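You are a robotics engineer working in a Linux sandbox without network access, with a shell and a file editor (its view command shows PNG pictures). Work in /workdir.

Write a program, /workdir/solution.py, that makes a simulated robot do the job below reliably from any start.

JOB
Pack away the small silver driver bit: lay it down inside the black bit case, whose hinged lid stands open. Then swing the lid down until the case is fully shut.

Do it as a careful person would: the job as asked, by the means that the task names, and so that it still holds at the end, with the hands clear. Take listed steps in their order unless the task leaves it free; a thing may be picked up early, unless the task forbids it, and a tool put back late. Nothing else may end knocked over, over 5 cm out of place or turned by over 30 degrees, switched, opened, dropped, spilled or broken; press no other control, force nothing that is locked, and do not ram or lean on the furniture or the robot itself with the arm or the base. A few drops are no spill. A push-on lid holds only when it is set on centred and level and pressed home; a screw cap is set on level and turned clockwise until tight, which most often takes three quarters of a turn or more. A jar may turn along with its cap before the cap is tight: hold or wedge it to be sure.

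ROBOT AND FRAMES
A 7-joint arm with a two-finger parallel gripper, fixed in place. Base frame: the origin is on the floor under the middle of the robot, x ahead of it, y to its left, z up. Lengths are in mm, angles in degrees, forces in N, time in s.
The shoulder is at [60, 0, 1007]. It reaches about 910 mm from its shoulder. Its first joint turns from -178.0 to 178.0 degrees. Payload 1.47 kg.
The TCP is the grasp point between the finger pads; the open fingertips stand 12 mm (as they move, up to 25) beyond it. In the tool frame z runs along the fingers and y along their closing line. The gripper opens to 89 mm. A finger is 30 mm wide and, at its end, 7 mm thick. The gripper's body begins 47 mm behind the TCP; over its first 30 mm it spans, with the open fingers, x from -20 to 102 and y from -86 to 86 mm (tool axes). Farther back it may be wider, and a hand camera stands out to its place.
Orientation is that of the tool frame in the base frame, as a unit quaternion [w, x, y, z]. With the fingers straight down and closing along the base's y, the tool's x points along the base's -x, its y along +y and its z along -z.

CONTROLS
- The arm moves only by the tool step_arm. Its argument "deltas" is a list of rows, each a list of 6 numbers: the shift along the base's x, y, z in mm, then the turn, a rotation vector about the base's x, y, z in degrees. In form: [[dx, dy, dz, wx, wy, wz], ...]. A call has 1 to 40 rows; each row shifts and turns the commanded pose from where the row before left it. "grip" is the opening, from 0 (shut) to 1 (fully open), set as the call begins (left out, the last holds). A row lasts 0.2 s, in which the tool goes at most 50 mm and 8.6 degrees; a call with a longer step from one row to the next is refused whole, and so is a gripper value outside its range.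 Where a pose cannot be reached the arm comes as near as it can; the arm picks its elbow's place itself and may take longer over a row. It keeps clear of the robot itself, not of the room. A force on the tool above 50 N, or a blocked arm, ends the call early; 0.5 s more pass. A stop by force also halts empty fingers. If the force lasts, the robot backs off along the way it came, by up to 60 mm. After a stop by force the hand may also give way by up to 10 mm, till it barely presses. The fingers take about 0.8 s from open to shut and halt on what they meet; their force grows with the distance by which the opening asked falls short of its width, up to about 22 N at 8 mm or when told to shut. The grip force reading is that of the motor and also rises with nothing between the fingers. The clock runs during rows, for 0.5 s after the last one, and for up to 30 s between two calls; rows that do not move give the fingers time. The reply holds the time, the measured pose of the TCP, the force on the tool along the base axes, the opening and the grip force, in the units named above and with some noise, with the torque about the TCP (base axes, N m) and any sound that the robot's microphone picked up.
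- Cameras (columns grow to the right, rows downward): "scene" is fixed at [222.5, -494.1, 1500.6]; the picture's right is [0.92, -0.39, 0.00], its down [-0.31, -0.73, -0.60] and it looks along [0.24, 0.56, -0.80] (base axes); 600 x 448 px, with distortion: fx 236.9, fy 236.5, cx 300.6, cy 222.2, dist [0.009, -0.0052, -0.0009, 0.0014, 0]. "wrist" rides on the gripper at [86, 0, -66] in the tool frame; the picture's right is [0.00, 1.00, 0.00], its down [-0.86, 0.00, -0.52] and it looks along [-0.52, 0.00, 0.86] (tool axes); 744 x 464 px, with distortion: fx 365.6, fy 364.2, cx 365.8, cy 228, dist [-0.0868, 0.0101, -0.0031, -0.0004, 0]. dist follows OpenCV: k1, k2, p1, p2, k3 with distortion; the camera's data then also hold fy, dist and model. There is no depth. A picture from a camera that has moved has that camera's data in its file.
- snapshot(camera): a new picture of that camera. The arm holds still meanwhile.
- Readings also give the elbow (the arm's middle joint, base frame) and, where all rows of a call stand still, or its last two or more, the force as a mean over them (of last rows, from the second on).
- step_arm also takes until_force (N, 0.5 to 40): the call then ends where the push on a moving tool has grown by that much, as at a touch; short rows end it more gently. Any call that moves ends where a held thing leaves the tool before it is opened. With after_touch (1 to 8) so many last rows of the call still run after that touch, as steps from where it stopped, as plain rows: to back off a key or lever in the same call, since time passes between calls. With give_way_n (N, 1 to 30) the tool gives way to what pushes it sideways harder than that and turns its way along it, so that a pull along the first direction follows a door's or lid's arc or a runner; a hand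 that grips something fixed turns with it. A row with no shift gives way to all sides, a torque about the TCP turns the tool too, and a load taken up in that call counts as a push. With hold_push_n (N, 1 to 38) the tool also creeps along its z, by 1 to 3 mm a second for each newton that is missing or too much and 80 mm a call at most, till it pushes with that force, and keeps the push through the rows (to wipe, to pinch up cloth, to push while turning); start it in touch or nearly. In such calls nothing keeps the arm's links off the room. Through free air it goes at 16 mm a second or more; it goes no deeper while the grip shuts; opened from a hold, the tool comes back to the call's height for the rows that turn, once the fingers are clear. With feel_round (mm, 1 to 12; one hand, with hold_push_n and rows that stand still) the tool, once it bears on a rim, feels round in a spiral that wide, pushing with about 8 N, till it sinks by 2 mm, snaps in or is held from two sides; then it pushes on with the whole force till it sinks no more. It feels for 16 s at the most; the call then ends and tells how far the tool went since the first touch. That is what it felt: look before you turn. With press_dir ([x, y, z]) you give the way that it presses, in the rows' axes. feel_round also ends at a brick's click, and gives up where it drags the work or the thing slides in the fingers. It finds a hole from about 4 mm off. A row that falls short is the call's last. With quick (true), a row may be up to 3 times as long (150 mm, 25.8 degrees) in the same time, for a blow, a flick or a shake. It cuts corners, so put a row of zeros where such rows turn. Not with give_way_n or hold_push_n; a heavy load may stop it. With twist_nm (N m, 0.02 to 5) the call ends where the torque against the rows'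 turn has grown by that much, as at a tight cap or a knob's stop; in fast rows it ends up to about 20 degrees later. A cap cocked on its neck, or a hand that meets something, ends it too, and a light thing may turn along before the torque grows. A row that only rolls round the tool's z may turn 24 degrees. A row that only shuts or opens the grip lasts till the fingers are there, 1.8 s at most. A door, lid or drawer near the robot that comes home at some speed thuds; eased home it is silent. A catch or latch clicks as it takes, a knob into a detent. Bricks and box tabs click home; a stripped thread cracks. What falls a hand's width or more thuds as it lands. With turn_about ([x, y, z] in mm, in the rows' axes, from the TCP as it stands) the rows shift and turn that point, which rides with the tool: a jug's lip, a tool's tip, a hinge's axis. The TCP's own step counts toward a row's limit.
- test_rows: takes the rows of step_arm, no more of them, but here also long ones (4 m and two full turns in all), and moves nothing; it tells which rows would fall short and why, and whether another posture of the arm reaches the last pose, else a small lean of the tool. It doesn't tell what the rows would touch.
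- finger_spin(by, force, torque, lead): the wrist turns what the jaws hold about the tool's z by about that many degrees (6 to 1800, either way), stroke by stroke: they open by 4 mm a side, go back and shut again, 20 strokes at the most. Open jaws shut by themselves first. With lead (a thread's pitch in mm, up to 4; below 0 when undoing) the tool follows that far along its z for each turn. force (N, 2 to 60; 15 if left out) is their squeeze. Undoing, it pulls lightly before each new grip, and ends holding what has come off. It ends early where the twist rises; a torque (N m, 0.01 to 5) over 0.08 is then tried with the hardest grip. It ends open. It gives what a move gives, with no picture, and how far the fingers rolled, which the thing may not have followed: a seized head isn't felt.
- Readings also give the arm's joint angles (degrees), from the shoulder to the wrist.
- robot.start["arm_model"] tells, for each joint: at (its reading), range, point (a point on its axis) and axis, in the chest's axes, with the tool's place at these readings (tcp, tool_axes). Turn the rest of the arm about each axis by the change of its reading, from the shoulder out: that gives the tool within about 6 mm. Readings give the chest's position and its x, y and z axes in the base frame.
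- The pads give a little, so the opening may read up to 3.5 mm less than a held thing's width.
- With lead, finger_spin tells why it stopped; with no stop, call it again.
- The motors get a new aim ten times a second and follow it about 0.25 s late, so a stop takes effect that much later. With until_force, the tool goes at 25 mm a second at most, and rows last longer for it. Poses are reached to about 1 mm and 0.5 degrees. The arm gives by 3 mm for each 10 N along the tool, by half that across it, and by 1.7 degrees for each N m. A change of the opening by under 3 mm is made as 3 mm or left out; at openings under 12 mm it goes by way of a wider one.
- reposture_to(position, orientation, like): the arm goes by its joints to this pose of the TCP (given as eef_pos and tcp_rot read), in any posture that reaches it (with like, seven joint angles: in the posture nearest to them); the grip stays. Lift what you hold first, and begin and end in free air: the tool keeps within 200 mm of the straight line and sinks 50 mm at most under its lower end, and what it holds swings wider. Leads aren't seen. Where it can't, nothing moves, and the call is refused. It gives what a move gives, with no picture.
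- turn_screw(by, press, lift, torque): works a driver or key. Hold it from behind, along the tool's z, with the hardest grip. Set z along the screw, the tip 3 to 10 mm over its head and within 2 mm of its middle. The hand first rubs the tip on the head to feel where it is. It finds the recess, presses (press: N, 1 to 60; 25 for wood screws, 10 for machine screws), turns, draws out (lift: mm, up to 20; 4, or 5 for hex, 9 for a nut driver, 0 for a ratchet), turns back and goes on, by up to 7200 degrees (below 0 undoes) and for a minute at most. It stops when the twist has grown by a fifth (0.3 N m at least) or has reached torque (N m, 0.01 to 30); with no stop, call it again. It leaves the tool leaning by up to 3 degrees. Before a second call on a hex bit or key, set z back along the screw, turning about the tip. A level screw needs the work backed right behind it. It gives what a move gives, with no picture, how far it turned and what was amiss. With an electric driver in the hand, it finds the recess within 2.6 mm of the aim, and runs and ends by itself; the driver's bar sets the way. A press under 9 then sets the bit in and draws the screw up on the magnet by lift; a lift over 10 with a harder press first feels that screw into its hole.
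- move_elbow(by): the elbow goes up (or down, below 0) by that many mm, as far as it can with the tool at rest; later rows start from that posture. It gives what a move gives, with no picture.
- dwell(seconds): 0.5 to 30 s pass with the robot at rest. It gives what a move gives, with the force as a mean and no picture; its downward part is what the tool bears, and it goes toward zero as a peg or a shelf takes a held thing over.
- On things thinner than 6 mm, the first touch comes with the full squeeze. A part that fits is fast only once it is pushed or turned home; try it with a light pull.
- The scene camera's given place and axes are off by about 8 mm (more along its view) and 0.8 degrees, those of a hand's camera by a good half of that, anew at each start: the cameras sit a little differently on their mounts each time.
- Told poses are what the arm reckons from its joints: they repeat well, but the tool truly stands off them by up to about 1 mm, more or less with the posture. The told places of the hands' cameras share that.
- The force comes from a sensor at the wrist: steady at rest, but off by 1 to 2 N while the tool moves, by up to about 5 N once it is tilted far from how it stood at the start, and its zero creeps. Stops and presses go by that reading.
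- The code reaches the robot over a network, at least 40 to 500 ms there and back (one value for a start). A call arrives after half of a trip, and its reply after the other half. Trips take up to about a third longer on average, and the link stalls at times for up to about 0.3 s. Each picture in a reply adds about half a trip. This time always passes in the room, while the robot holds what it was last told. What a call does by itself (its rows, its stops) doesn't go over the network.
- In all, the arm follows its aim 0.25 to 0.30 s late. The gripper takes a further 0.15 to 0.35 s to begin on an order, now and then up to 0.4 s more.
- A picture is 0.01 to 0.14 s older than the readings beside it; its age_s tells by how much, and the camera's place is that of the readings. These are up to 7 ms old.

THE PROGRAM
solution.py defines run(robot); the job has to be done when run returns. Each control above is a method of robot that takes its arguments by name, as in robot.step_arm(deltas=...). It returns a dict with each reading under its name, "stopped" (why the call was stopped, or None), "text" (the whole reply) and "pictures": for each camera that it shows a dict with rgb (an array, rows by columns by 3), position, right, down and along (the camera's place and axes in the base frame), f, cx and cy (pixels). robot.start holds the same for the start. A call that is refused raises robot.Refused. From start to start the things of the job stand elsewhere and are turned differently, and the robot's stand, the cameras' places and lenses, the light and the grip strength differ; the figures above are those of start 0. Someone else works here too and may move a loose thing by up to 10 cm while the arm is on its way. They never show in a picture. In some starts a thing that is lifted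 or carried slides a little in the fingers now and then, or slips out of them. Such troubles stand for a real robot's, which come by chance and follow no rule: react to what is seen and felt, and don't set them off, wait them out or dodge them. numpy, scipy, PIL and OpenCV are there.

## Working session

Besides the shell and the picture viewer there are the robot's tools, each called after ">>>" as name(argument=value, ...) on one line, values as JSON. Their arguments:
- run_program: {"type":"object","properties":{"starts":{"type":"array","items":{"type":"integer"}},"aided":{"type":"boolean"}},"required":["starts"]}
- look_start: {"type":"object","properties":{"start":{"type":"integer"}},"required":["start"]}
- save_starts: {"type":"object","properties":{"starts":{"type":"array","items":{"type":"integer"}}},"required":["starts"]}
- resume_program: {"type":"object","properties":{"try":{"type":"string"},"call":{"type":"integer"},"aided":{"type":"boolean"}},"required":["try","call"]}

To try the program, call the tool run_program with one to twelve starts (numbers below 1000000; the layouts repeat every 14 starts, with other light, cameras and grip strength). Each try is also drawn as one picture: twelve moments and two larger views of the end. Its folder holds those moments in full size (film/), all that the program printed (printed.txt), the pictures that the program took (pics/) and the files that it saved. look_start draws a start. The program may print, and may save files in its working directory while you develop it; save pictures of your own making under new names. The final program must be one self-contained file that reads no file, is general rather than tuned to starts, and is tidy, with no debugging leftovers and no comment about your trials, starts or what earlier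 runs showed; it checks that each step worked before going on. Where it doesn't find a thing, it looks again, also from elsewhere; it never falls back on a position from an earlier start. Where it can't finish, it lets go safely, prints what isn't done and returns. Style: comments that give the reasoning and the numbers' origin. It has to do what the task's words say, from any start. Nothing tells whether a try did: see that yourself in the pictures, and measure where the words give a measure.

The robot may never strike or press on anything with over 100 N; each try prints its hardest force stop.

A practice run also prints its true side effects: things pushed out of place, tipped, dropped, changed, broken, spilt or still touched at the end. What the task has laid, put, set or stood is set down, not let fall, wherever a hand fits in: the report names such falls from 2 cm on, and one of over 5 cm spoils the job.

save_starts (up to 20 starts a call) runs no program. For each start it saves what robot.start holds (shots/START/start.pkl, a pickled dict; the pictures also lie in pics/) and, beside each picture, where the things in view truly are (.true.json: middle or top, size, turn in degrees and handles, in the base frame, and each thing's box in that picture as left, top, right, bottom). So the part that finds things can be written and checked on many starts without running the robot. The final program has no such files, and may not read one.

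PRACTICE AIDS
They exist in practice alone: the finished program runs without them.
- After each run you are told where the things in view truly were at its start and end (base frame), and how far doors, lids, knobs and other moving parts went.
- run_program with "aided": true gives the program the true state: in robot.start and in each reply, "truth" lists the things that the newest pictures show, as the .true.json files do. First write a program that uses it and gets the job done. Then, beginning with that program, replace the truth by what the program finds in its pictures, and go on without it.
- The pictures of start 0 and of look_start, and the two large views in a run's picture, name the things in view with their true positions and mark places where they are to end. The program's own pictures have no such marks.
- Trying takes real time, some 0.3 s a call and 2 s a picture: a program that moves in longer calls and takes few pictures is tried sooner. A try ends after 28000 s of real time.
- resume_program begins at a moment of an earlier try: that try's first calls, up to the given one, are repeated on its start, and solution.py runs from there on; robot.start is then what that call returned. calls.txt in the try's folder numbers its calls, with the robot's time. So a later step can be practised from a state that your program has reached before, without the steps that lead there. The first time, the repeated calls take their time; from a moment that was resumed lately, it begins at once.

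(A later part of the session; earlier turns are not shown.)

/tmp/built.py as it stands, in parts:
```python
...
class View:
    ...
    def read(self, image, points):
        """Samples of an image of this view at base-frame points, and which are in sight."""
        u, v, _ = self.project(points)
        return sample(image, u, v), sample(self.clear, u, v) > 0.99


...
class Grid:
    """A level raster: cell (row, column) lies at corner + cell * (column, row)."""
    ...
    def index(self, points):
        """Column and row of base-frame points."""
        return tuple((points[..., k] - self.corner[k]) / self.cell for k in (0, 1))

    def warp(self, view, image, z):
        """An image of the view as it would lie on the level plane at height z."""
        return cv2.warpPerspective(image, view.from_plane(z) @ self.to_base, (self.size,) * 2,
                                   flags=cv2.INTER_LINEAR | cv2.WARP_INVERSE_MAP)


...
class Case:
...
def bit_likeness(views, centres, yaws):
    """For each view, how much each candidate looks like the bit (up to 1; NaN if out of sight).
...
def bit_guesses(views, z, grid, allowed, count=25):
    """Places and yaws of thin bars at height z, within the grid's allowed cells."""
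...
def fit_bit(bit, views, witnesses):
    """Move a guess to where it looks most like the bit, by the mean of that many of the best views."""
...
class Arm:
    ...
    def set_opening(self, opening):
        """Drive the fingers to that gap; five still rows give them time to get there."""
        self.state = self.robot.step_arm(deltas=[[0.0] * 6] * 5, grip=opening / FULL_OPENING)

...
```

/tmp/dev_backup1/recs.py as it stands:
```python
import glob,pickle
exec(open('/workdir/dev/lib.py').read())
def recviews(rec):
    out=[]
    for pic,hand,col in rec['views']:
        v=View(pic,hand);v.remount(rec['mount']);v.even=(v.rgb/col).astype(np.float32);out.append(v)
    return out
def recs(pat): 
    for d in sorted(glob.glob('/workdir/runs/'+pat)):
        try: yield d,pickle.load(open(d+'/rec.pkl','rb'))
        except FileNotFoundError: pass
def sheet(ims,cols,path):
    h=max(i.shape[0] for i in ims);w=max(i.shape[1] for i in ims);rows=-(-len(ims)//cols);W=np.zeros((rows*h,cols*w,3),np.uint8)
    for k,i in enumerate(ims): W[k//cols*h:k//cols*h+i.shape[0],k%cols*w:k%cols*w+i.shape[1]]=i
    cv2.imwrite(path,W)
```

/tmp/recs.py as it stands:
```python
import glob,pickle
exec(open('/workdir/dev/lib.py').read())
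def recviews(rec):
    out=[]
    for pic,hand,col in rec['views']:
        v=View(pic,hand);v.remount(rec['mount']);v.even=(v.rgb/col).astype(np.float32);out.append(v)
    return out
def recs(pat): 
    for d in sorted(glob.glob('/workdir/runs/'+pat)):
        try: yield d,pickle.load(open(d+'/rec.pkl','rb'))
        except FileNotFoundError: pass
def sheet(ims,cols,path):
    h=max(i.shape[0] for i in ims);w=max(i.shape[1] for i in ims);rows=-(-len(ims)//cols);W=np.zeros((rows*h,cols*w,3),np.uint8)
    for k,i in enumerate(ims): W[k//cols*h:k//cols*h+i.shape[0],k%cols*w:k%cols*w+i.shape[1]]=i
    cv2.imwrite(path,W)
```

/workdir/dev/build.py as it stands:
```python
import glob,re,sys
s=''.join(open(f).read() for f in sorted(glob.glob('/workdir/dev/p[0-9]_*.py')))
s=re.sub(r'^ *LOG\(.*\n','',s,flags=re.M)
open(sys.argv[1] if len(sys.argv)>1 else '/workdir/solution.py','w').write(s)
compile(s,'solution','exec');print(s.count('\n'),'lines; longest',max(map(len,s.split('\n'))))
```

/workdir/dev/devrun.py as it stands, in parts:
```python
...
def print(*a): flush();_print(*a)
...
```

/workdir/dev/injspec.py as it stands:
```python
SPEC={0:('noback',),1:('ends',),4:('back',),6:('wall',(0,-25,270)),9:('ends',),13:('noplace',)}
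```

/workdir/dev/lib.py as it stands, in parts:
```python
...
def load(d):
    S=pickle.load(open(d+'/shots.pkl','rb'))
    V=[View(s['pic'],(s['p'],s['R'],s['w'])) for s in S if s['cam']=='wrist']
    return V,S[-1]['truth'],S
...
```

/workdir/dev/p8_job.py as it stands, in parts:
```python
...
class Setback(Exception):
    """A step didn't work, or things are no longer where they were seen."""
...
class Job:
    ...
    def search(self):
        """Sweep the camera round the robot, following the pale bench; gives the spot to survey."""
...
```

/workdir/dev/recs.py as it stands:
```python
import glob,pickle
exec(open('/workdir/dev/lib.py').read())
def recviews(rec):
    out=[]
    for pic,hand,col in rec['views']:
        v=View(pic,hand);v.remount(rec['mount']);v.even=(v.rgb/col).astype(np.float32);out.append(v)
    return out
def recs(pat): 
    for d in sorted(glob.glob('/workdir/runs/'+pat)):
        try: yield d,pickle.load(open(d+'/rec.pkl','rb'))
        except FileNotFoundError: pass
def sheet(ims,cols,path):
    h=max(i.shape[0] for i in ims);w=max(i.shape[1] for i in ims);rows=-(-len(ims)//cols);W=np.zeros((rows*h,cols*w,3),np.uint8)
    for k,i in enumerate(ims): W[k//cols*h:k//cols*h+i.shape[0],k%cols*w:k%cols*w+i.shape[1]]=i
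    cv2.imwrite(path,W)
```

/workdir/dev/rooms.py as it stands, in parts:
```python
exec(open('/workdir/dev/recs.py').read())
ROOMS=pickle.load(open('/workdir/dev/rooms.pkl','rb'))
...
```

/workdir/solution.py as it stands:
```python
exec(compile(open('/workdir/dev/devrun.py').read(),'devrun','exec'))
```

>>> run_program(starts=[140,141,144,146,149,153], aided=true)

```text
start 140: the program ran to its end; ended at 205 s after 76 calls; force stops 0; side effects: none; picture: runs/025_start140/film.png
truly, at the start (base frame, mm): driver bit middle [582.0, -453.0, 918.0], turned 85.0 degrees; bit case top [490.0, -371.0, 919.0], turned 37.0 degrees; bit case lid middle [456.0, -326.0, 1016.0], turned to 90.1 degrees (shut 0.0, open 105.0)
truly, at the end (base frame, mm): bit case lid middle [490.0, -372.0, 972.0], turned to -0.0 degrees (shut 0.0, open 105.0); pack five release button middle [331.0, -527.0, 982.0], slid to -0.0 (shut 0.0, open 4.0); spray trigger middle [167.0, -625.0, 1155.0], turned to -0.0 degrees (shut 0.0, open 20.0); battery pack middle [290.0, -561.0, 990.0], turned -140.0 degrees; pack four release button middle [321.0, -522.0, 948.0], slid to -0.0 (shut 0.0, open 4.0); bit case middle [490.0, -371.0, 940.0], turned 37.0 degrees; battery pack middle [286.0, -562.0, 940.0], turned -131.0 degrees; battery charger middle [492.0, -555.0, 944.0], turned -135.0 degrees
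truly, parts that move: bit case lid turns from 0 (shut) to 105 (open) degrees: 90.1 at the start, -0 to 90.1 on the way, -0 at the end; pack five release button slides from 0 (shut) to 4 (open) mm: -0 at the start, -0 to -0 on the way, -0 at the end; pack four release button slides from 0 (shut) to 4 (open) mm: -0 at the start, -0 to -0 on the way, -0 at the end; spray trigger turns from 0 (shut) to 20 (open) degrees: -0 at the start, -0 to -0 on the way, -0 at the end
scores(0.96,0.52) scores(0.87,0.47) ERR case 0.82 [-0.9 -0.8] -0.3 lid 90 bit [-1.3 -0.5] -0.8
INJECT 0 ['noback']
place(0,6,300,6,0,8.2) grasp(20,7,0,1.3) scores(0.92) bit(0.92,1.9) scores(0.79,0.76) bit(0.79,3.1) touch(0.56) width(6.5)
Setback: injected.
scores(0.49,0.47) scores(0.46,0.4) ERR case 0.84 [-0.6 -1.1] -0.3 lid 90 place(0,6,300,6,0,8.2) grasp(20,7,0,1.3) case(0.57,1.6) lay(2.2,6.5) case(0.55,1.6) scores(0.66,0.33) push(35,0,18,0) case(0.86,1.6) [69 heard: click] lid(-0.32) shut(1,1,0.94,0.12)
The bit lies in the case and the lid is shut.

start 141: the program ran to its end; ended at 164 s after 61 calls; force stops 0; side effects: none; picture: runs/025_start141/film.png
truly, at the start (base frame, mm): driver bit middle [423.0, -462.0, 918.0], turned -7.0 degrees; bit case top [517.0, -375.0, 919.0], turned -23.0 degrees; bit case lid middle [539.0, -323.0, 1016.0], turned to 90.1 degrees (shut 0.0, open 105.0)
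truly, at the end (base frame, mm): bit case lid middle [517.0, -376.0, 972.0], turned to -0.0 degrees (shut 0.0, open 105.0); pack five release button middle [402.0, -527.0, 982.0], slid to -0.0 (shut 0.0, open 4.0); battery pack middle [361.0, -561.0, 990.0], turned -140.0 degrees; pack four release button middle [392.0, -522.0, 948.0], slid to -0.0 (shut 0.0, open 4.0); bit case middle [517.0, -376.0, 940.0], turned -23.0 degrees; battery pack middle [357.0, -562.0, 940.0], turned -131.0 degrees; spray bottle middle [211.0, -652.0, 1062.0], turned -135.0 degrees; battery charger middle [563.0, -555.0, 944.0], turned -135.0 degrees
truly, parts that move: bit case lid turns from 0 (shut) to 105 (open) degrees: 90.1 at the start, -0 to 90.1 on the way, -0 at the end; pack five release button slides from 0 (shut) to 4 (open) mm: -0 at the start, -0 to -0 on the way, -0 at the end; pack four release button slides from 0 (shut) to 4 (open) mm: -0 at the start, -0 to -0 on the way, -0 at the end; spray trigger turns from 0 (shut) to 20 (open) degrees: -0 at the start, -0 to -0 on the way, -0 at the end; router switch slides from 0 (shut) to 12 (open) mm: 0 at the start, 0 to 0 on the way, 0 at the end; pack one release button slides from 0 (shut) to 4 (open) mm: -0 at the start, -0 to -0 on the way, -0 at the end
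scores(0.88,0.49) scores(0.86,0.57) ERR case 0.79 [ 0.8 -2. ] -0.2 lid 90 bit [ 0.6 -1.4] 0.2
INJECT 1 ['ends']
place(0,-12,270,0,0,12) grasp(60,3,0,24) scores(0.9) bit(0.9,1.2) scores(0.93,0.91) bit(0.93,3) touch(0.31) width(50) case(0.89,2.8) lay(0.31,50) case(0.83,2.2) scores(0.85,0.41) push(0,0,17,0) case(0.68,2.7) [54 heard: click] lid(-0.57) shut(1,1,0.93,0.42)
The bit lies in the case and the lid is shut.

start 144: the program ran to its end; ended at 277 s after 93 calls; force stops 0; side effects: none; picture: runs/025_start144/film.png
truly, at the start (base frame, mm): driver bit middle [481.0, -526.0, 918.0], turned 34.0 degrees; bit case top [521.0, -337.0, 919.0], turned -135.0 degrees; bit case lid middle [561.0, -378.0, 1016.0], turned to 90.1 degrees (shut 0.0, open 105.0); pack five release button middle [402.0, -527.0, 982.0], slid to -0.0 (shut 0.0, open 4.0); bit case middle [521.0, -337.0, 940.0], turned -135.0 degrees; battery pack middle [361.0, -561.0, 990.0], turned -140.0 degrees; pack four release button middle [392.0, -522.0, 948.0], slid to -0.0 (shut 0.0, open 4.0); battery pack middle [357.0, -562.0, 940.0], turned -131.0 degrees
truly, at the end (base frame, mm): bit case lid middle [522.0, -337.0, 972.0], turned to -0.0 degrees (shut 0.0, open 105.0); pack five release button middle [402.0, -527.0, 982.0], slid to -0.0 (shut 0.0, open 4.0); battery pack middle [361.0, -561.0, 990.0], turned -140.0 degrees; bit case middle [522.0, -338.0, 940.0], turned -135.0 degrees; pack four release button middle [392.0, -522.0, 948.0], slid to -0.0 (shut 0.0, open 4.0); battery pack middle [357.0, -562.0, 940.0], turned -131.0 degrees; battery charger middle [563.0, -554.0, 944.0], turned -135.0 degrees
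truly, parts that move: bit case lid turns from 0 (shut) to 105 (open) degrees: 90.1 at the start, -0 to 90.1 on the way, -0 at the end; pack five release button slides from 0 (shut) to 4 (open) mm: -0 at the start, -0 to -0 on the way, -0 at the end; pack four release button slides from 0 (shut) to 4 (open) mm: -0 at the start, -0 to -0 on the way, -0 at the end; spray trigger turns from 0 (shut) to 20 (open) degrees: -0 at the start, -0 to -0 on the way, -0 at the end; router switch slides from 0 (shut) to 12 (open) mm: 0 at the start, 0 to 0 on the way, 0 at the end; pack one release button slides from 0 (shut) to 4 (open) mm: -0 at the start, -0 to -0 on the way, -0 at the end
scores(0.82,0.59) scores(0.82,0.5) ERR case 0.81 [-1.4  2.6] -0.3 lid 91 bit [-0.6  1.2] -0.5
INJECT 4 ['back']
place(0,6,230,6,0,4.5) grasp(15,7,-7,30) scores(0.75) bit(0.75,1.6) scores(0.5,0.47) bit(0.5,3.9) touch(1.4) width(6.8)
Setback: injected.
lay(-0.72,6.4) scores(0.8,0.52) ERR case 0.80 [-1.5  2.5] -0.3 lid 91 bit [-1.1  1.3] 0.2 place(0,6,230,6,0,4.5) grasp(15,7,-7,32) scores(0.72) bit(0.72,1.7) scores(0.16) bit() touch(-0.11) width(6.4) case(0.95,1.5) lay(2.2,6.4) case(0.93,3.5) scores(0.75,0.37) push(0,0,15,5.2) case(0.55,1.3) [86 heard: click] lid(-0.56) shut(1,1,0.89,0.49)
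The bit lies in the case and the lid is shut.

start 146: the program ran to its end; ended at 247 s after 93 calls; force stops 0; side effects: none; picture: runs/025_start146/film.png
truly, at the start (base frame, mm): driver bit middle [403.0, -397.0, 918.0], turned 44.0 degrees; bit case top [563.0, -314.0, 919.0], turned -121.0 degrees; bit case lid middle [611.0, -343.0, 1016.0], turned to 90.0 degrees (shut 0.0, open 105.0); spray trigger middle [274.0, -589.0, 1155.0], turned to -0.0 degrees (shut 0.0, open 20.0); battery pack middle [396.0, -526.0, 990.0], turned -140.0 degrees; pack four release button middle [427.0, -487.0, 948.0], slid to -0.0 (shut 0.0, open 4.0); spray bottle middle [246.0, -617.0, 1062.0], turned -135.0 degrees; battery pack middle [392.0, -527.0, 940.0], turned -131.0 degrees; bit case middle [563.0, -314.0, 940.0], turned -121.0 degrees
truly, at the end (base frame, mm): bit case lid middle [546.0, -306.0, 972.0], turned to -0.0 degrees (shut 0.0, open 105.0); spray trigger middle [274.0, -589.0, 1155.0], turned to -0.0 degrees (shut 0.0, open 20.0); pack five release button middle [437.0, -492.0, 982.0], slid to -0.0 (shut 0.0, open 4.0); battery pack middle [396.0, -526.0, 990.0], turned -140.0 degrees; bit case middle [546.0, -306.0, 940.0], turned -116.0 degrees; pack four release button middle [427.0, -487.0, 948.0], slid to -0.0 (shut 0.0, open 4.0); battery pack middle [392.0, -527.0, 940.0], turned -131.0 degrees; spray bottle middle [246.0, -617.0, 1062.0], turned -135.0 degrees; battery charger middle [598.0, -519.0, 944.0], turned -135.0 degrees
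truly, parts that move: bit case lid turns from 0 (shut) to 105 (open) degrees: 90 at the start, -0 to 105 on the way, -0 at the end; spray trigger turns from 0 (shut) to 20 (open) degrees: -0 at the start, -0 to -0 on the way, -0 at the end; pack four release button slides from 0 (shut) to 4 (open) mm: -0 at the start, -0 to -0 on the way, -0 at the end; pack five release button slides from 0 (shut) to 4 (open) mm: -0 at the start, -0 to -0 on the way, -0 at the end; router switch slides from 0 (shut) to 12 (open) mm: 0 at the start, 0 to 0 on the way, 0 at the end; pack one release button slides from 0 (shut) to 4 (open) mm: -0 at the start, -0 to -0 on the way, -0 at the end; router bit turns from 0 (shut) to 360 (open) degrees: 0 at the start, 0 to 0 on the way, 0 at the end
scores(0.85,0.53) scores(0.84,0.53) ERR case 0.93 [-2.   0.3] 0.1 lid 90 bit [-0.1 -1. ] -1.2
INJECT 6 ['wall', (0, -25, 270)]
place(0,6,240,6,0,8.2) grasp(20,7,0,1.8) scores(0.86) bit(0.86,1.3) scores(0.92) bit(0.92,2.2) touch(0.37) width(6.5)
   [40 t=104.3] MOVED bit case [563.0, -314.0, 940.0] -121.0 -> [545.0, -308.0, 940.0] -116.0 tcp [539.6, -300.8, 972.7]
lay(0.16,6.5)
Setback: injected.
scores(0.47,0.44) scores(0.79,0.37) ERR case 0.87 [-2.   0.4] 0.6 lid 106 bit [-0.7  0.2] -0.2 place(0,6,310,0,0,8.8) grasp(20,7,-4,6.6) case(0.85,1.9) scores(0.39) bit() touch(-0.23) width(6.5) case(0.93,6.7) case(0.8,3) lay(1.5,6.5) case(0.89,3.9) scores(0.68,0.49) push(0,0,7.9,9) [86 heard: click] lid(-0.39) shut(1,1,0.87,0.29)
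The bit lies in the case and the lid is shut.

start 149: the program ran to its end; ended at 175 s after 60 calls; force stops 0; side effects: none; picture: runs/025_start149/film.png
truly, at the start (base frame, mm): driver bit middle [407.0, -512.0, 918.0], turned -78.0 degrees; bit case top [492.0, -385.0, 919.0], turned -121.0 degrees; bit case lid middle [540.0, -414.0, 1016.0], turned to 90.0 degrees (shut 0.0, open 105.0); spray trigger middle [203.0, -660.0, 1155.0], turned to -0.0 degrees (shut 0.0, open 20.0)
truly, at the end (base frame, mm): bit case lid middle [491.0, -385.0, 972.0], turned to -0.0 degrees (shut 0.0, open 105.0); pack five release button middle [366.0, -562.0, 982.0], slid to -0.0 (shut 0.0, open 4.0); battery pack middle [326.0, -596.0, 990.0], turned -140.0 degrees; bit case middle [492.0, -385.0, 940.0], turned -121.0 degrees; pack four release button middle [357.0, -558.0, 948.0], slid to -0.0 (shut 0.0, open 4.0); battery pack middle [322.0, -598.0, 940.0], turned -131.0 degrees; battery charger middle [527.0, -590.0, 944.0], turned -135.0 degrees
truly, parts that move: bit case lid turns from 0 (shut) to 105 (open) degrees: 90 at the start, -0 to 90 on the way, -0 at the end; spray trigger turns from 0 (shut) to 20 (open) degrees: -0 at the start, -0 to -0 on the way, -0 at the end; pack five release button slides from 0 (shut) to 4 (open) mm: -0 at the start, -0 to -0 on the way, -0 at the end; pack four release button slides from 0 (shut) to 4 (open) mm: -0 at the start, -0 to -0 on the way, -0 at the end; router switch slides from 0 (shut) to 12 (open) mm: 0 at the start, 0 to 0 on the way, 0 at the end; pack one release button slides from 0 (shut) to 4 (open) mm: -0 at the start, -0 to -0 on the way, -0 at the end
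scores(0.86,0.48) scores(0.87,0.51) ERR case 0.93 [-0.7  1.1] -0.1 lid 90 bit [0.7 0.4] -1.2
INJECT 9 ['ends']
place(0,-12,280,12,5,1.6) grasp(60,-14,-0,35) case(0.95,0.6) scores(0.86) bit(0.86,1.3) scores(0.74) bit(0.74,1.6) touch(1.5) width(50) case(1,1.9) lay(1,50) case(0.99,1.9) scores(0.65,0.4) push(0,0,15,6.7) case(0.72,2.6) [53 heard: click] lid(-0.81) shut(1,1,0.89,0.47)
The bit lies in the case and the lid is shut.

start 153: the program ran to its end; ended at 230 s after 105 calls; force stops 0; side effects: none; picture: runs/025_start153/film.png
truly, at the start (base frame, mm): driver bit middle [337.0, -402.0, 918.0], turned -17.0 degrees; bit case top [492.0, -314.0, 919.0], turned -121.0 degrees; bit case lid middle [540.0, -343.0, 1016.0], turned to 90.0 degrees (shut 0.0, open 105.0); spray trigger middle [203.0, -589.0, 1155.0], turned to -0.0 degrees (shut 0.0, open 20.0); spray bottle middle [175.0, -617.0, 1062.0], turned -135.0 degrees; battery pack middle [326.0, -526.0, 990.0], turned -140.0 degrees; pack five release button middle [366.0, -492.0, 982.0], slid to -0.0 (shut 0.0, open 4.0); battery pack middle [322.0, -527.0, 940.0], turned -131.0 degrees; pack four release button middle [356.0, -487.0, 948.0], slid to -0.0 (shut 0.0, open 4.0)
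truly, at the end (base frame, mm): driver bit middle [336.0, -404.0, 918.0], turned -19.0 degrees; bit case top [492.0, -314.0, 919.0], turned -121.0 degrees; bit case lid middle [540.0, -343.0, 1016.0], turned to 90.0 degrees (shut 0.0, open 105.0); pack five release button middle [366.0, -492.0, 982.0], slid to -0.0 (shut 0.0, open 4.0); bit case middle [492.0, -314.0, 940.0], turned -121.0 degrees; battery pack middle [326.0, -526.0, 990.0], turned -140.0 degrees; spray trigger middle [203.0, -589.0, 1155.0], turned to -0.0 degrees (shut 0.0, open 20.0); pack four release button middle [356.0, -487.0, 948.0], slid to -0.0 (shut 0.0, open 4.0); battery charger middle [527.0, -519.0, 944.0], turned -135.0 degrees; battery pack middle [322.0, -527.0, 940.0], turned -131.0 degrees; drill guide middle [686.0, -566.0, 974.0], turned -135.0 degrees; timber wedge middle [705.0, -200.0, 944.0], turned -131.0 degrees
truly, parts that move: bit case lid turns from 0 (shut) to 105 (open) degrees: 90 at the start, 90 to 90 on the way, 90 at the end; spray trigger turns from 0 (shut) to 20 (open) degrees: -0 at the start, -0 to -0 on the way, -0 at the end; pack five release button slides from 0 (shut) to 4 (open) mm: -0 at the start, -0 to -0 on the way, -0 at the end; pack four release button slides from 0 (shut) to 4 (open) mm: -0 at the start, -0 to -0 on the way, -0 at the end; router switch slides from 0 (shut) to 12 (open) mm: 0 at the start, 0 to 0 on the way, 0 at the end; pack one release button slides from 0 (shut) to 4 (open) mm: -0 at the start, -0 to -0 on the way, -0 at the end; router bit turns from 0 (shut) to 360 (open) degrees: 0 at the start, 0 to 0 on the way, 0 at the end
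scores(0.76,0.6) scores(0.75,0.59) ERR case 0.93 [-1.  -0.2] -0.1 lid 90 bit [ 6.4 -2.1] -1.5
INJECT 13 ['noplace']
place(0,0,280,6,0,11) grasp(20,7,0,2.7) case(0.88,0.46) scores(0.88) bit(0.88,6.2) scores(0.95) bit(0.95,6.1) touch(0.79) width(6.5)
Setback: injected.
lay(-0.018,6.5) scores(0.73,0.53) ERR case 0.93 [-1.  -0.3] -0.1 lid 90 bit [ 3.4 -0.7] -0.2
Setback: there is no room for the hand at the bit or in the case.
scores(0.75,0.57) ERR case 0.93 [-0.9 -0.2] -0.1 lid 90 bit [ 3.4 -0.3] -0.2
Setback: there is no room for the hand at the bit or in the case.
scores(0.74,0.59) ERR case 0.94 [-0.9 -0.1] -0.2 lid 90 bit [ 3.3 -0.2] -0.5
Setback: there is no room for the hand at the bit or in the case.
scores(0.73,0.61) ERR case 0.94 [-0.8 -0.2] -0.1 lid 90 bit [ 3.2 -0.4] -0.2
Setback: there is no room for the hand at the bit or in the case.
Not done: the bit isn't packed away and the lid isn't shut.
```

```bash
cd /workdir; cat > /tmp/a.py <<'E'
exec(open('/workdir/dev/recs.py').read())
R=pickle.load(open('/workdir/runs/025_start153/rec.pkl','rb'))
r=R[0];V=recviews(r);c=Case(**r['case']);b=Bit(**r['bit'])
g=Grid((c.foot+b.centre)/2,330,1.25)
bits=sorted((fit_bit(x,V,4) for x in bit_guesses(V,918.2,g,1)),key=lambda b:-b.score)[:3]
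ims=[]
for x in bits:
    print(x,bit_likeness(V,x.centre[None],np.array([x.yaw]))[:,0].round(2))
    for v in V:
        G=Grid(x.centre,45,0.5);im=(np.clip(G.warp(v,v.even,918.2)[...,::-1]*.75,0,1)*255).astype(np.uint8)
        for e in x.ends: cv2.circle(im,tuple(int(a) for a in G.index(e)),2,(0,0,255),-1)
        ims.append(im)
sheet(ims,7,'/tmp/s.png')
E
python /tmp/a.py
```

```text
Bit(centre=array([ 343.06507861, -403.59521501,  918.2       ]), yaw=161.0, score=0.7424117215531314) [0.65 0.62 0.8  0.77 0.69 0.56 0.71]
Bit(centre=array([ 470.6252463 , -240.24508451,  918.2       ]), yaw=237.5, score=0.5355131802844801) [0.07 0.52 0.55 0.51 0.56 0.03 0.04]
Bit(centre=array([ 459.64462614, -255.82046845,  918.2       ]), yaw=53.0, score=0.5051483625886881) [0.14 0.51 0.52 0.51 0.48 0.11 0.15]
```

View /tmp/s.png

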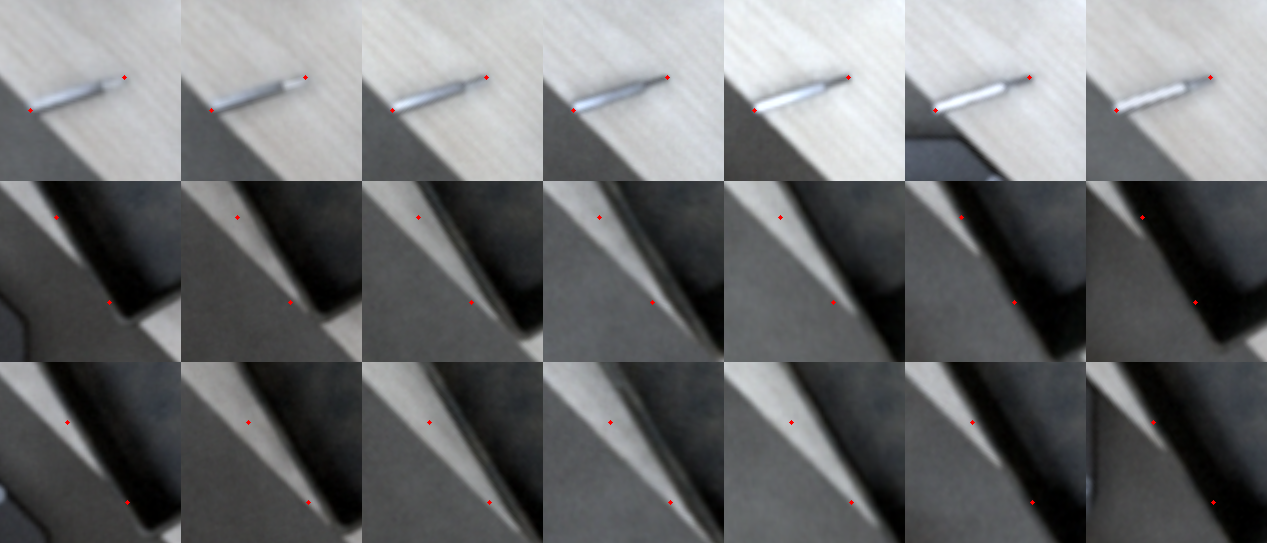

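```bash
cd /workdir; python - <<'E'
import glob,re,collections
D=collections.defaultdict(list)
for d in sorted(glob.glob('runs/0[12]*')):
    if int(d[5:8])<15: continue
    try: t=open(d+'/printed.txt').read()
    except: continue
    m=re.search(r'scores\(([\d.]+),([\d.]+)\) ERR case ([\d.]+)',t)
    if m: D[int(d.split('start')[1])%14].append(m.groups())
for k in sorted(D): print(k,' '.join('/'.join(x) for x in D[k]))
E
```

```text
0 0.87/0.49/0.81 0.83/0.49/0.78 0.87/0.53/0.82 0.87/0.47/0.82
1 0.85/0.59/0.81 0.86/0.53/0.79 0.86/0.57/0.79
4 0.82/0.49/0.82 0.82/0.5/0.81
5 0.84/0.49/0.82
6 0.83/0.54/0.94 0.84/0.53/0.93
7 0.85/0.43/0.80
8 0.84/0.52/0.84 0.81/0.54/0.84
9 0.85/0.53/0.92 0.87/0.5/0.92 0.87/0.49/0.92 0.87/0.51/0.93
10 0.86/0.42/0.91 0.85/0.4/0.91
11 0.81/0.53/0.66
12 0.88/0.51/0.89 0.87/0.51/0.89 0.91/0.56/0.91
13 0.8/0.45/0.94 0.82/0.52/0.94 0.76/0.55/0.91 0.75/0.59/0.93
```

```bash
cd /workdir; echo 'SPEC={}' > dev/injspec.py; python dev/build.py; sed -n '/---- moving/,$p' solution.py; grep -n -i -E "trial|start [0-9]|layout|debug|earlier run|LOG" solution.py
```

```text
1523 lines; longest 116
    # ---- moving

    @property
    def holding(self):
        # The pads give by up to 3.5 mm, and the shank is 1 mm wider over its corners; empty fingers read 0.
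        return self.grasp is not None and -4.5 < self.arm.opening - self.grasp.width < 2.7

    def travel(self, *stops):
        if not self.arm.go(*stops, guard=TRAVEL_GUARD):
            raise Setback("the hand was stopped on its way")

    def come_over(self, pose, opening=None):
        """From the free air to just over the things, above the pose."""
        over, gate = way_up(self.kinematics, self.room, pose)
        if not self.arm.swing(gate):
            raise Setback("the hand was stopped on its way")
        if opening is not None:
            self.arm.set_opening(opening)
        self.travel(over)

    def rise(self):
        """Straight up out of the things, then on into the free air."""
        for _ in range(3):  # a move ends early if the bit slips out
            pose = self.arm.pose
            if pose[2] > self.kinematics.shoulder[2] + FREE_AIR - 20:
                return
            self.arm.go(*way_up(self.kinematics, self.room, pose), step=20)
        raise Setback("the hand can't get clear")

    def touch_down(self, pose, force=TOUCH):
        """Lower the fingers to the ground that the pose stands on; gives how far over the pose they stop."""
        self.arm.go(shifted(pose, (self.touch_offset - 10) * UP), guard=force, step=5)
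        return self.arm.pose[2] - pose[2] - self.touch_offset

    # ---- the steps

    def pick_up(self, grasp):
        arm = self.arm
        self.come_over(grasp.pose, grasp.opening)
        view = self.glance()
        self.check_case(view)
        self.check_bit(view)
        self.tried.append(grasp.pose)
        self.travel(shifted(grasp.pose, 35 * UP))
        seen = self.sight_bit(self.glance())
        if seen:  # from this near, the picture shows best how far to one side the bit lies
            across = heading(self.bit.yaw + 90)
            grasp.pose = shifted(grasp.pose, across * ((seen.centre - self.bit.centre) @ across))
        self.travel(shifted(grasp.pose, 20 * UP))
        short = self.touch_down(grasp.pose)
        if short > 4.5:  # the bench's height is seen to about 3 mm; on the bit they would stop 6 mm short
            raise Setback("the fingers were stopped short of the ground")
        self.touch_offset += short
        # A slight press keeps the lower fingertip on the ground; shutting adds to it or takes from it.
        press = 1 + 0.25 * abs(grasp.roll) - max(tip_length(grasp.width) - tip_length(grasp.opening), 0)
        arm.go(shifted(arm.pose, -press * UP))
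        arm.set_opening(0)
        self.grasp = grasp
        if not self.holding:
            arm.set_opening(grasp.opening)
            raise Setback("the fingers didn't get the bit")
        self.tried.pop()

    def carry(self, *stops):
        """Travel with the bit in hand."""
        arrived = self.arm.go(*stops, guard=TRAVEL_GUARD)
        if not (arrived and self.holding):
            raise Setback("the hand was stopped on its way" if self.holding else "the bit has slipped out")

    def carry_over(self, pose, watch=False):
        """Bring the bit to above the pose; with watch, keep an eye on the case on the way."""
        if self.arm.pose[2] > self.kinematics.shoulder[2] + FREE_AIR - 20:
            self.come_over(pose)
        else:
            z = plan_carry(self.kinematics, self.room, self.grasp, self.arm.pose, pose)
            self.carry(at_height(self.arm.pose, z))
            if watch:
                self.check_case(self.glance())
            self.carry(at_height(pose, z))
        if watch:
            self.check_case(self.glance())

    def set_down(self, pose):
        """Lower the bit until it is felt to lie on the ground, and only then let go."""
        self.carry(shifted(pose, 20 * UP))
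        short = self.touch_down(pose)
        if short > 6 and self.holding:  # the bit has tipped in the fingers: a firmer press levels it
            short = self.touch_down(pose, 8.0)
        if not self.holding:
            raise Setback("the bit has slipped out")
        if short > 12:
            raise Setback("the bit was stopped short of the ground")
        self.arm.set_opening(self.grasp.release)
        self.grasp = None

    def put_back(self):
        """Return a held bit to where it was taken from, rather than swing it about high up."""
        try:
            if self.holding:
                self.carry_over(self.grasp.pose)
                self.set_down(self.grasp.pose)
        except Setback as setback:
            print(f"The bit can't be put back: {setback}.")

    def lay_down(self, place):
        self.carry_over(place, watch=True)
        self.set_down(place)
        self.laid = True
        views = []
        for z in (110, OVER_LID):
            self.travel(at_height(place, self.bench + z))
            views.append(self.glance())
        self.check_case(views[-1])
        if not self.bit_in_case(views, EXPECTED):
            raise Setback("the bit doesn't show in the case")

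    def pack_bit(self):
        """Lay the bit in the case.  One that has fallen in is taken up and laid anew."""
        kinematics, room = self.kinematics, self.room
        fallen_in = not self.holding and room.case.holds(self.bit.centre)
        if not (fallen_in and len(self.tried) >= 3):
            for grasp in [self.grasp] if self.holding else plan_grasps(kinematics, room, self.bit, self.tried):
                place = plan_place(kinematics, room, grasp)
                if place is not None:
                    if not self.holding:
                        self.pick_up(grasp)
                    self.lay_down(place)
                    return
        if not fallen_in:
            raise Setback("there is no room for the hand at the bit or in the case")
        print("The bit has slipped into the case, where the fingers can't take it up again.")
        self.laid = True

    def press_lid(self, pose):
        """Press on the lid where the push has ended; True if it feels as low as a shut lid is."""
        home = shifted(pose, (self.bench + RIM + LID_THICKNESS - lowest_point(pose, 0.0)[0]) * UP)
        for force in (8.0, 20.0):
            ajar = self.touch_down(home, force)
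            if ajar < 1.5:  # where the fingers press, that is about a degree
                return ajar > -6  # any lower, and they have missed the case
        return False

    def shut_lid(self):
        """Push the lid over and press it home; two of click, feel and sight have to bear that out."""
        case, clicks = self.room.case, self.arm.clicks
        push = plan_push(self.kinematics, self.room)
        if push is None:
            raise Setback("there is no room for the hand behind the lid")
        self.rise()
        self.come_over(push[0], 0.0)
        self.check_case(self.glance())
        self.travel(*push)
        felt = self.press_lid(push[-1])
        heard = self.arm.clicks > clicks
        self.withdraw()
        views = self.ring(case.foot, (RING[1], RING[3]))
        shut = fit_case(replace(case, lid=0.0), views, (12, 8))
        seen = shut.fit > max(0.5, outline_fit(case, views))
        if sum((heard, felt, seen)) < 2:
            raise Impasse("the lid is down but won't go home") if seen else Setback("the lid isn't shut")

    def withdraw(self):
        """Empty the hand and draw it clear."""
        if self.room is not None:
            self.put_back()
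            self.rise()
            if not self.holding:
                self.arm.set_opening(FULL_OPENING)  # open fingers hide least of the picture

    def attempt(self):
        """Take up the job from whatever state things are in."""
        self.withdraw()
        self.survey()
        if not self.laid:
            self.pack_bit()
        self.shut_lid()


def run(robot):
    job, setbacks = Job(robot), []
    while len(setbacks) < ATTEMPTS:
        try:
            job.attempt()
        except (Setback, robot.Refused) as setback:
            print(f"Setback: {setback}.")
            setbacks.append(str(setback))
            if isinstance(setback, Impasse) or setbacks[-4:] == 4 * setbacks[-1:]:
                break
        else:
            print("The bit lies in the case and the lid is shut.")
            return
    try:
        job.withdraw()
    except (Setback, robot.Refused) as setback:
        print(f"Stopped while withdrawing: {setback}.")
    print("Not done: " + ("the bit is in the case, but the lid isn't known to be shut." if job.laid
                          else "the bit isn't packed away and the lid isn't shut."))
354:    edges = cv2.morphologyEx(own[..., :3], cv2.MORPH_GRADIENT, np.ones((3, 3))).sum(2)
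553:            out.append(np.sqrt(strength * np.log1p((miss / 2) ** 2)) * np.sign(miss))
605:    """Log brightness, blueness and greenness, all 0 for wood; steel is a little bluer."""
607:        log = np.log(np.maximum(view.even, 0) + 0.15) - np.log(1.15)
608:        red, green, blue = cv2.split(cv2.GaussianBlur(log, (0, 0), 0.8))
609:        view.steel = np.dstack([log.mean(2), 2 * (blue - red), 2 * green - blue - red])
```

```bash
cd /workdir; python - <<'E'
p='dev/p8_job.py';s=open(p).read()
for a,b in [('''        if short > 4.5:  # the bench's height is seen to about 3 mm; on the bit they would stop 6 mm short
            raise Setback("the fingers were stopped short of the ground")
''','''        if not -9 < short < 4.5:  # the bench's height is seen to about 3 mm; on the bit they would stop 6 mm short
            raise Setback("the fingers didn't come down on the ground beside the bit")
'''),
('''            if not self.holding:
                self.arm.set_opening(FULL_OPENING)''','''            if not self.holding:
                self.grasp = None
                self.arm.set_opening(FULL_OPENING)'''),
('''        """Lower the fingers to the ground that the pose stands on; gives how far over the pose they stop."""
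''','''        """Feel down for the ground, to 10 mm under the pose; gives how far over the pose the fingers stop."""
'''),
('''        if short > 12:
''','''        if short > 12:  # more than a tipped bit accounts for: the hand rests on something
'''),
('''        for z in (110, OVER_LID):
''','''        for z in (110, OVER_LID):  # two heights, since steel may vanish against the floor from one
''')]:
    assert s.count(a)==1,a
    s=s.replace(a,b)
open(p,'w').write(s)
E
python dev/build.py; md5sum solution.py
```

```text
1524 lines; longest 116
8948822819261f895f3494414ce06fad  solution.py
```

>>> run_program(starts=[210,211,212,213,221,222,223])

```text
start 210: the program ran to its end; ended at 157 s after 60 calls; force stops 0; side effects: none; picture: runs/026_start210/film.png
truly, at the start (base frame, mm): driver bit middle [582.0, -453.0, 918.0], turned 85.0 degrees; bit case top [490.0, -371.0, 919.0], turned 37.0 degrees; bit case lid middle [456.0, -326.0, 1016.0], turned to 90.1 degrees (shut 0.0, open 105.0); bit case middle [490.0, -371.0, 940.0], turned 37.0 degrees; pack five release button middle [331.0, -527.0, 982.0], slid to -0.0 (shut 0.0, open 4.0)
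truly, at the end (base frame, mm): bit case lid middle [491.0, -372.0, 972.0], turned to -0.0 degrees (shut 0.0, open 105.0); pack five release button middle [331.0, -527.0, 982.0], slid to -0.0 (shut 0.0, open 4.0); spray trigger middle [167.0, -625.0, 1155.0], turned to -0.0 degrees (shut 0.0, open 20.0); battery pack middle [290.0, -561.0, 990.0], turned -140.0 degrees; pack four release button middle [321.0, -522.0, 948.0], slid to -0.0 (shut 0.0, open 4.0); bit case middle [490.0, -371.0, 940.0], turned 37.0 degrees; battery pack middle [286.0, -562.0, 940.0], turned -131.0 degrees; battery charger middle [492.0, -554.0, 944.0], turned -135.0 degrees
truly, parts that move: bit case lid turns from 0 (shut) to 105 (open) degrees: 90.1 at the start, -0 to 90.1 on the way, -0 at the end; pack five release button slides from 0 (shut) to 4 (open) mm: -0 at the start, -0 to -0 on the way, -0 at the end; pack four release button slides from 0 (shut) to 4 (open) mm: -0 at the start, -0 to -0 on the way, -0 at the end; spray trigger turns from 0 (shut) to 20 (open) degrees: -0 at the start, -0 to -0 on the way, -0 at the end; router switch slides from 0 (shut) to 12 (open) mm: 0 at the start, 0 to 0 on the way, 0 at the end; pack one release button slides from 0 (shut) to 4 (open) mm: -0 at the start, -0 to -0 on the way, -0 at the end
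The bit lies in the case and the lid is shut.

start 211: the program ran to its end; ended at 153 s after 60 calls; force stops 0; side effects: none; picture: runs/026_start211/film.png
truly, at the start (base frame, mm): driver bit middle [423.0, -462.0, 918.0], turned -7.0 degrees; bit case top [517.0, -375.0, 919.0], turned -23.0 degrees; bit case lid middle [539.0, -323.0, 1016.0], turned to 90.1 degrees (shut 0.0, open 105.0)
truly, at the end (base frame, mm): bit case lid middle [517.0, -376.0, 972.0], turned to -0.0 degrees (shut 0.0, open 105.0); pack five release button middle [402.0, -527.0, 982.0], slid to -0.0 (shut 0.0, open 4.0); battery pack middle [361.0, -561.0, 990.0], turned -140.0 degrees; pack four release button middle [392.0, -522.0, 948.0], slid to -0.0 (shut 0.0, open 4.0); bit case middle [517.0, -375.0, 940.0], turned -23.0 degrees; battery pack middle [357.0, -562.0, 940.0], turned -131.0 degrees; spray bottle middle [211.0, -652.0, 1062.0], turned -135.0 degrees; battery charger middle [563.0, -555.0, 944.0], turned -135.0 degrees
truly, parts that move: bit case lid turns from 0 (shut) to 105 (open) degrees: 90.1 at the start, -0 to 90.1 on the way, -0 at the end; pack five release button slides from 0 (shut) to 4 (open) mm: -0 at the start, -0 to -0 on the way, -0 at the end; pack four release button slides from 0 (shut) to 4 (open) mm: -0 at the start, -0 to -0 on the way, -0 at the end; spray trigger turns from 0 (shut) to 20 (open) degrees: -0 at the start, -0 to -0 on the way, -0 at the end; router switch slides from 0 (shut) to 12 (open) mm: 0 at the start, 0 to 0 on the way, 0 at the end; pack one release button slides from 0 (shut) to 4 (open) mm: -0 at the start, -0 to -0 on the way, -0 at the end
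The bit lies in the case and the lid is shut.

start 212: the program ran to its end; ended at 161 s after 61 calls; force stops 0; side effects: none; picture: runs/026_start212/film.png
truly, at the start (base frame, mm): driver bit middle [330.0, -483.0, 918.0], turned 98.0 degrees; bit case top [530.0, -361.0, 919.0], turned -40.0 degrees; bit case lid middle [567.0, -317.0, 1016.0], turned to 90.1 degrees (shut 0.0, open 105.0); spray trigger middle [203.0, -660.0, 1155.0], turned to -0.0 degrees (shut 0.0, open 20.0)
truly, at the end (base frame, mm): bit case lid middle [530.0, -361.0, 972.0], turned to -0.0 degrees (shut 0.0, open 105.0); pack five release button middle [366.0, -562.0, 982.0], slid to -0.0 (shut 0.0, open 4.0); bit case middle [531.0, -361.0, 940.0], turned -40.0 degrees; spray trigger middle [203.0, -660.0, 1155.0], turned to -0.0 degrees (shut 0.0, open 20.0); battery pack middle [326.0, -596.0, 990.0], turned -140.0 degrees; pack four release button middle [356.0, -558.0, 948.0], slid to -0.0 (shut 0.0, open 4.0); battery pack middle [322.0, -598.0, 940.0], turned -131.0 degrees; battery charger middle [527.0, -590.0, 944.0], turned -135.0 degrees
truly, parts that move: bit case lid turns from 0 (shut) to 105 (open) degrees: 90.1 at the start, -0 to 90.1 on the way, -0 at the end; spray trigger turns from 0 (shut) to 20 (open) degrees: -0 at the start, -0 to -0 on the way, -0 at the end; pack five release button slides from 0 (shut) to 4 (open) mm: -0 at the start, -0 to -0 on the way, -0 at the end; pack four release button slides from 0 (shut) to 4 (open) mm: -0 at the start, -0 to -0 on the way, -0 at the end; router bit turns from 0 (shut) to 360 (open) degrees: 0 at the start, 0 to 0 on the way, 0 at the end; router switch slides from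 0 (shut) to 12 (open) mm: 0 at the start, 0 to 0 on the way, 0 at the end; pack one release button slides from 0 (shut) to 4 (open) mm: -0 at the start, -0 to -0 on the way, -0 at the end
The bit lies in the case and the lid is shut.

start 213: the program ran to its end; ended at 175 s after 61 calls; force stops 0; side effects: none; picture: runs/026_start213/film.png
truly, at the start (base frame, mm): driver bit middle [361.0, -375.0, 918.0], turned 103.0 degrees; bit case top [513.0, -309.0, 919.0], turned -77.0 degrees; bit case lid middle [568.0, -296.0, 1016.0], turned to 90.1 degrees (shut 0.0, open 105.0); spray trigger middle [203.0, -589.0, 1155.0], turned to -0.0 degrees (shut 0.0, open 20.0)
truly, at the end (base frame, mm): bit case lid middle [513.0, -309.0, 972.0], turned to -0.0 degrees (shut 0.0, open 105.0); pack five release button middle [366.0, -492.0, 982.0], slid to -0.0 (shut 0.0, open 4.0); spray trigger middle [203.0, -589.0, 1155.0], turned to -0.0 degrees (shut 0.0, open 20.0); battery pack middle [326.0, -526.0, 990.0], turned -140.0 degrees; bit case middle [513.0, -309.0, 940.0], turned -77.0 degrees; pack four release button middle [357.0, -487.0, 948.0], slid to -0.0 (shut 0.0, open 4.0); battery pack middle [322.0, -527.0, 940.0], turned -131.0 degrees; battery charger middle [527.0, -519.0, 944.0], turned -135.0 degrees
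truly, parts that move: bit case lid turns from 0 (shut) to 105 (open) degrees: 90.1 at the start, -0 to 90.1 on the way, -0 at the end; spray trigger turns from 0 (shut) to 20 (open) degrees: -0 at the start, -0 to -0 on the way, -0 at the end; pack five release button slides from 0 (shut) to 4 (open) mm: -0 at the start, -0 to -0 on the way, -0 at the end; pack four release button slides from 0 (shut) to 4 (open) mm: -0 at the start, -0 to -0 on the way, -0 at the end; pack one release button slides from 0 (shut) to 4 (open) mm: -0 at the start, -0 to -0 on the way, -0 at the end; router switch slides from 0 (shut) to 12 (open) mm: 0 at the start, 0 to 0 on the way, 0 at the end; fixings box latch turns from 0 (shut) to 100 (open) degrees: 0 at the start, 0 to 0 on the way, 0 at the end
The bit lies in the case and the lid is shut.

start 221: the program ran to its end; ended at 158 s after 60 calls; force stops 0; side effects: none; picture: runs/026_start221/film.png
truly, at the start (base frame, mm): driver bit middle [456.0, -520.0, 918.0], turned -114.0 degrees; bit case top [482.0, -372.0, 919.0], turned 48.0 degrees; bit case lid middle [440.0, -334.0, 1016.0], turned to 90.1 degrees (shut 0.0, open 105.0)
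truly, at the end (base frame, mm): bit case lid middle [483.0, -373.0, 972.0], turned to -0.0 degrees (shut 0.0, open 105.0); pack five release button middle [402.0, -527.0, 982.0], slid to -0.0 (shut 0.0, open 4.0); battery pack middle [361.0, -561.0, 990.0], turned -140.0 degrees; bit case middle [483.0, -372.0, 940.0], turned 48.0 degrees; pack four release button middle [392.0, -522.0, 948.0], slid to -0.0 (shut 0.0, open 4.0); battery pack middle [357.0, -562.0, 940.0], turned -131.0 degrees; spray bottle middle [211.0, -652.0, 1062.0], turned -135.0 degrees; battery charger middle [563.0, -554.0, 944.0], turned -135.0 degrees
truly, parts that move: bit case lid turns from 0 (shut) to 105 (open) degrees: 90.1 at the start, -0 to 90.3 on the way, -0 at the end; pack five release button slides from 0 (shut) to 4 (open) mm: -0 at the start, -0 to -0 on the way, -0 at the end; pack four release button slides from 0 (shut) to 4 (open) mm: -0 at the start, -0 to -0 on the way, -0 at the end; spray trigger turns from 0 (shut) to 20 (open) degrees: -0 at the start, -0 to -0 on the way, -0 at the end; router switch slides from 0 (shut) to 12 (open) mm: 0 at the start, 0 to 0 on the way, 0 at the end; pack one release button slides from 0 (shut) to 4 (open) mm: -0 at the start, -0 to -0 on the way, -0 at the end
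The bit lies in the case and the lid is shut.

start 222: the program ran to its end; ended at 161 s after 60 calls; force stops 0; side effects: none; picture: runs/026_start222/film.png
truly, at the start (base frame, mm): driver bit middle [447.0, -461.0, 918.0], turned -35.0 degrees; bit case top [549.0, -340.0, 919.0], turned -46.0 degrees; bit case lid middle [590.0, -300.0, 1016.0], turned to 90.1 degrees (shut 0.0, open 105.0)
truly, at the end (base frame, mm): bit case lid middle [550.0, -341.0, 972.0], turned to -0.0 degrees (shut 0.0, open 105.0); pack five release button middle [366.0, -492.0, 982.0], slid to -0.0 (shut 0.0, open 4.0); battery pack middle [326.0, -526.0, 990.0], turned -140.0 degrees; pack four release button middle [357.0, -487.0, 948.0], slid to -0.0 (shut 0.0, open 4.0); bit case middle [550.0, -340.0, 940.0], turned -46.0 degrees; battery pack middle [322.0, -527.0, 940.0], turned -131.0 degrees; battery charger middle [527.0, -519.0, 944.0], turned -135.0 degrees
truly, parts that move: bit case lid turns from 0 (shut) to 105 (open) degrees: 90.1 at the start, -0 to 90.2 on the way, -0 at the end; pack five release button slides from 0 (shut) to 4 (open) mm: -0 at the start, -0 to -0 on the way, -0 at the end; pack four release button slides from 0 (shut) to 4 (open) mm: -0 at the start, -0 to -0 on the way, -0 at the end; spray trigger turns from 0 (shut) to 20 (open) degrees: -0 at the start, -0 to -0 on the way, -0 at the end; pack one release button slides from 0 (shut) to 4 (open) mm: -0 at the start, -0 to -0 on the way, -0 at the end; router bit turns from 0 (shut) to 360 (open) degrees: 0 at the start, 0 to 0 on the way, 0 at the end; router switch slides from 0 (shut) to 12 (open) mm: 0 at the start, 0 to 0 on the way, 0 at the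 end; fixings box latch turns from 0 (shut) to 100 (open) degrees: 0 at the start, 0 to 0 on the way, 0 at the end
The bit lies in the case and the lid is shut.

start 223: the program ran to its end; ended at 179 s after 60 calls; force stops 0; side effects: none; picture: runs/026_start223/film.png
truly, at the start (base frame, mm): driver bit middle [337.0, -402.0, 918.0], turned -17.0 degrees; bit case top [492.0, -314.0, 919.0], turned -121.0 degrees; bit case lid middle [540.0, -343.0, 1016.0], turned to 90.0 degrees (shut 0.0, open 105.0); spray trigger middle [203.0, -589.0, 1155.0], turned to -0.0 degrees (shut 0.0, open 20.0); pack five release button middle [366.0, -492.0, 982.0], slid to -0.0 (shut 0.0, open 4.0); battery pack middle [326.0, -526.0, 990.0], turned -140.0 degrees; pack four release button middle [357.0, -487.0, 948.0], slid to -0.0 (shut 0.0, open 4.0); battery pack middle [322.0, -527.0, 940.0], turned -131.0 degrees; bit case middle [492.0, -314.0, 940.0], turned -121.0 degrees; spray bottle middle [175.0, -617.0, 1062.0], turned -135.0 degrees; battery charger middle [527.0, -519.0, 944.0], turned -135.0 degrees
truly, at the end (base frame, mm): bit case lid middle [492.0, -314.0, 972.0], turned to -0.0 degrees (shut 0.0, open 105.0); spray trigger middle [203.0, -589.0, 1155.0], turned to -0.0 degrees (shut 0.0, open 20.0); pack five release button middle [366.0, -492.0, 982.0], slid to -0.0 (shut 0.0, open 4.0); battery pack middle [326.0, -526.0, 990.0], turned -140.0 degrees; bit case middle [492.0, -315.0, 940.0], turned -121.0 degrees; pack four release button middle [357.0, -487.0, 948.0], slid to -0.0 (shut 0.0, open 4.0); battery pack middle [322.0, -527.0, 940.0], turned -131.0 degrees; battery charger middle [527.0, -519.0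, 944.0], turned -135.0 degrees; spray bottle middle [175.0, -617.0, 1062.0], turned -135.0 degrees
truly, parts that move: bit case lid turns from 0 (shut) to 105 (open) degrees: 90 at the start, -0 to 90 on the way, -0 at the end; spray trigger turns from 0 (shut) to 20 (open) degrees: -0 at the start, -0 to -0 on the way, -0 at the end; pack five release button slides from 0 (shut) to 4 (open) mm: -0 at the start, -0 to -0 on the way, -0 at the end; pack four release button slides from 0 (shut) to 4 (open) mm: -0 at the start, -0 to -0 on the way, -0 at the end; router switch slides from 0 (shut) to 12 (open) mm: 0 at the start, 0 to 0 on the way, 0 at the end; router bit turns from 0 (shut) to 360 (open) degrees: 0 at the start, 0 to 0 on the way, 0 at the end; pack one release button slides from 0 (shut) to 4 (open) mm: -0 at the start, -0 to -0 on the way, -0 at the end
The bit lies in the case and the lid is shut.
```

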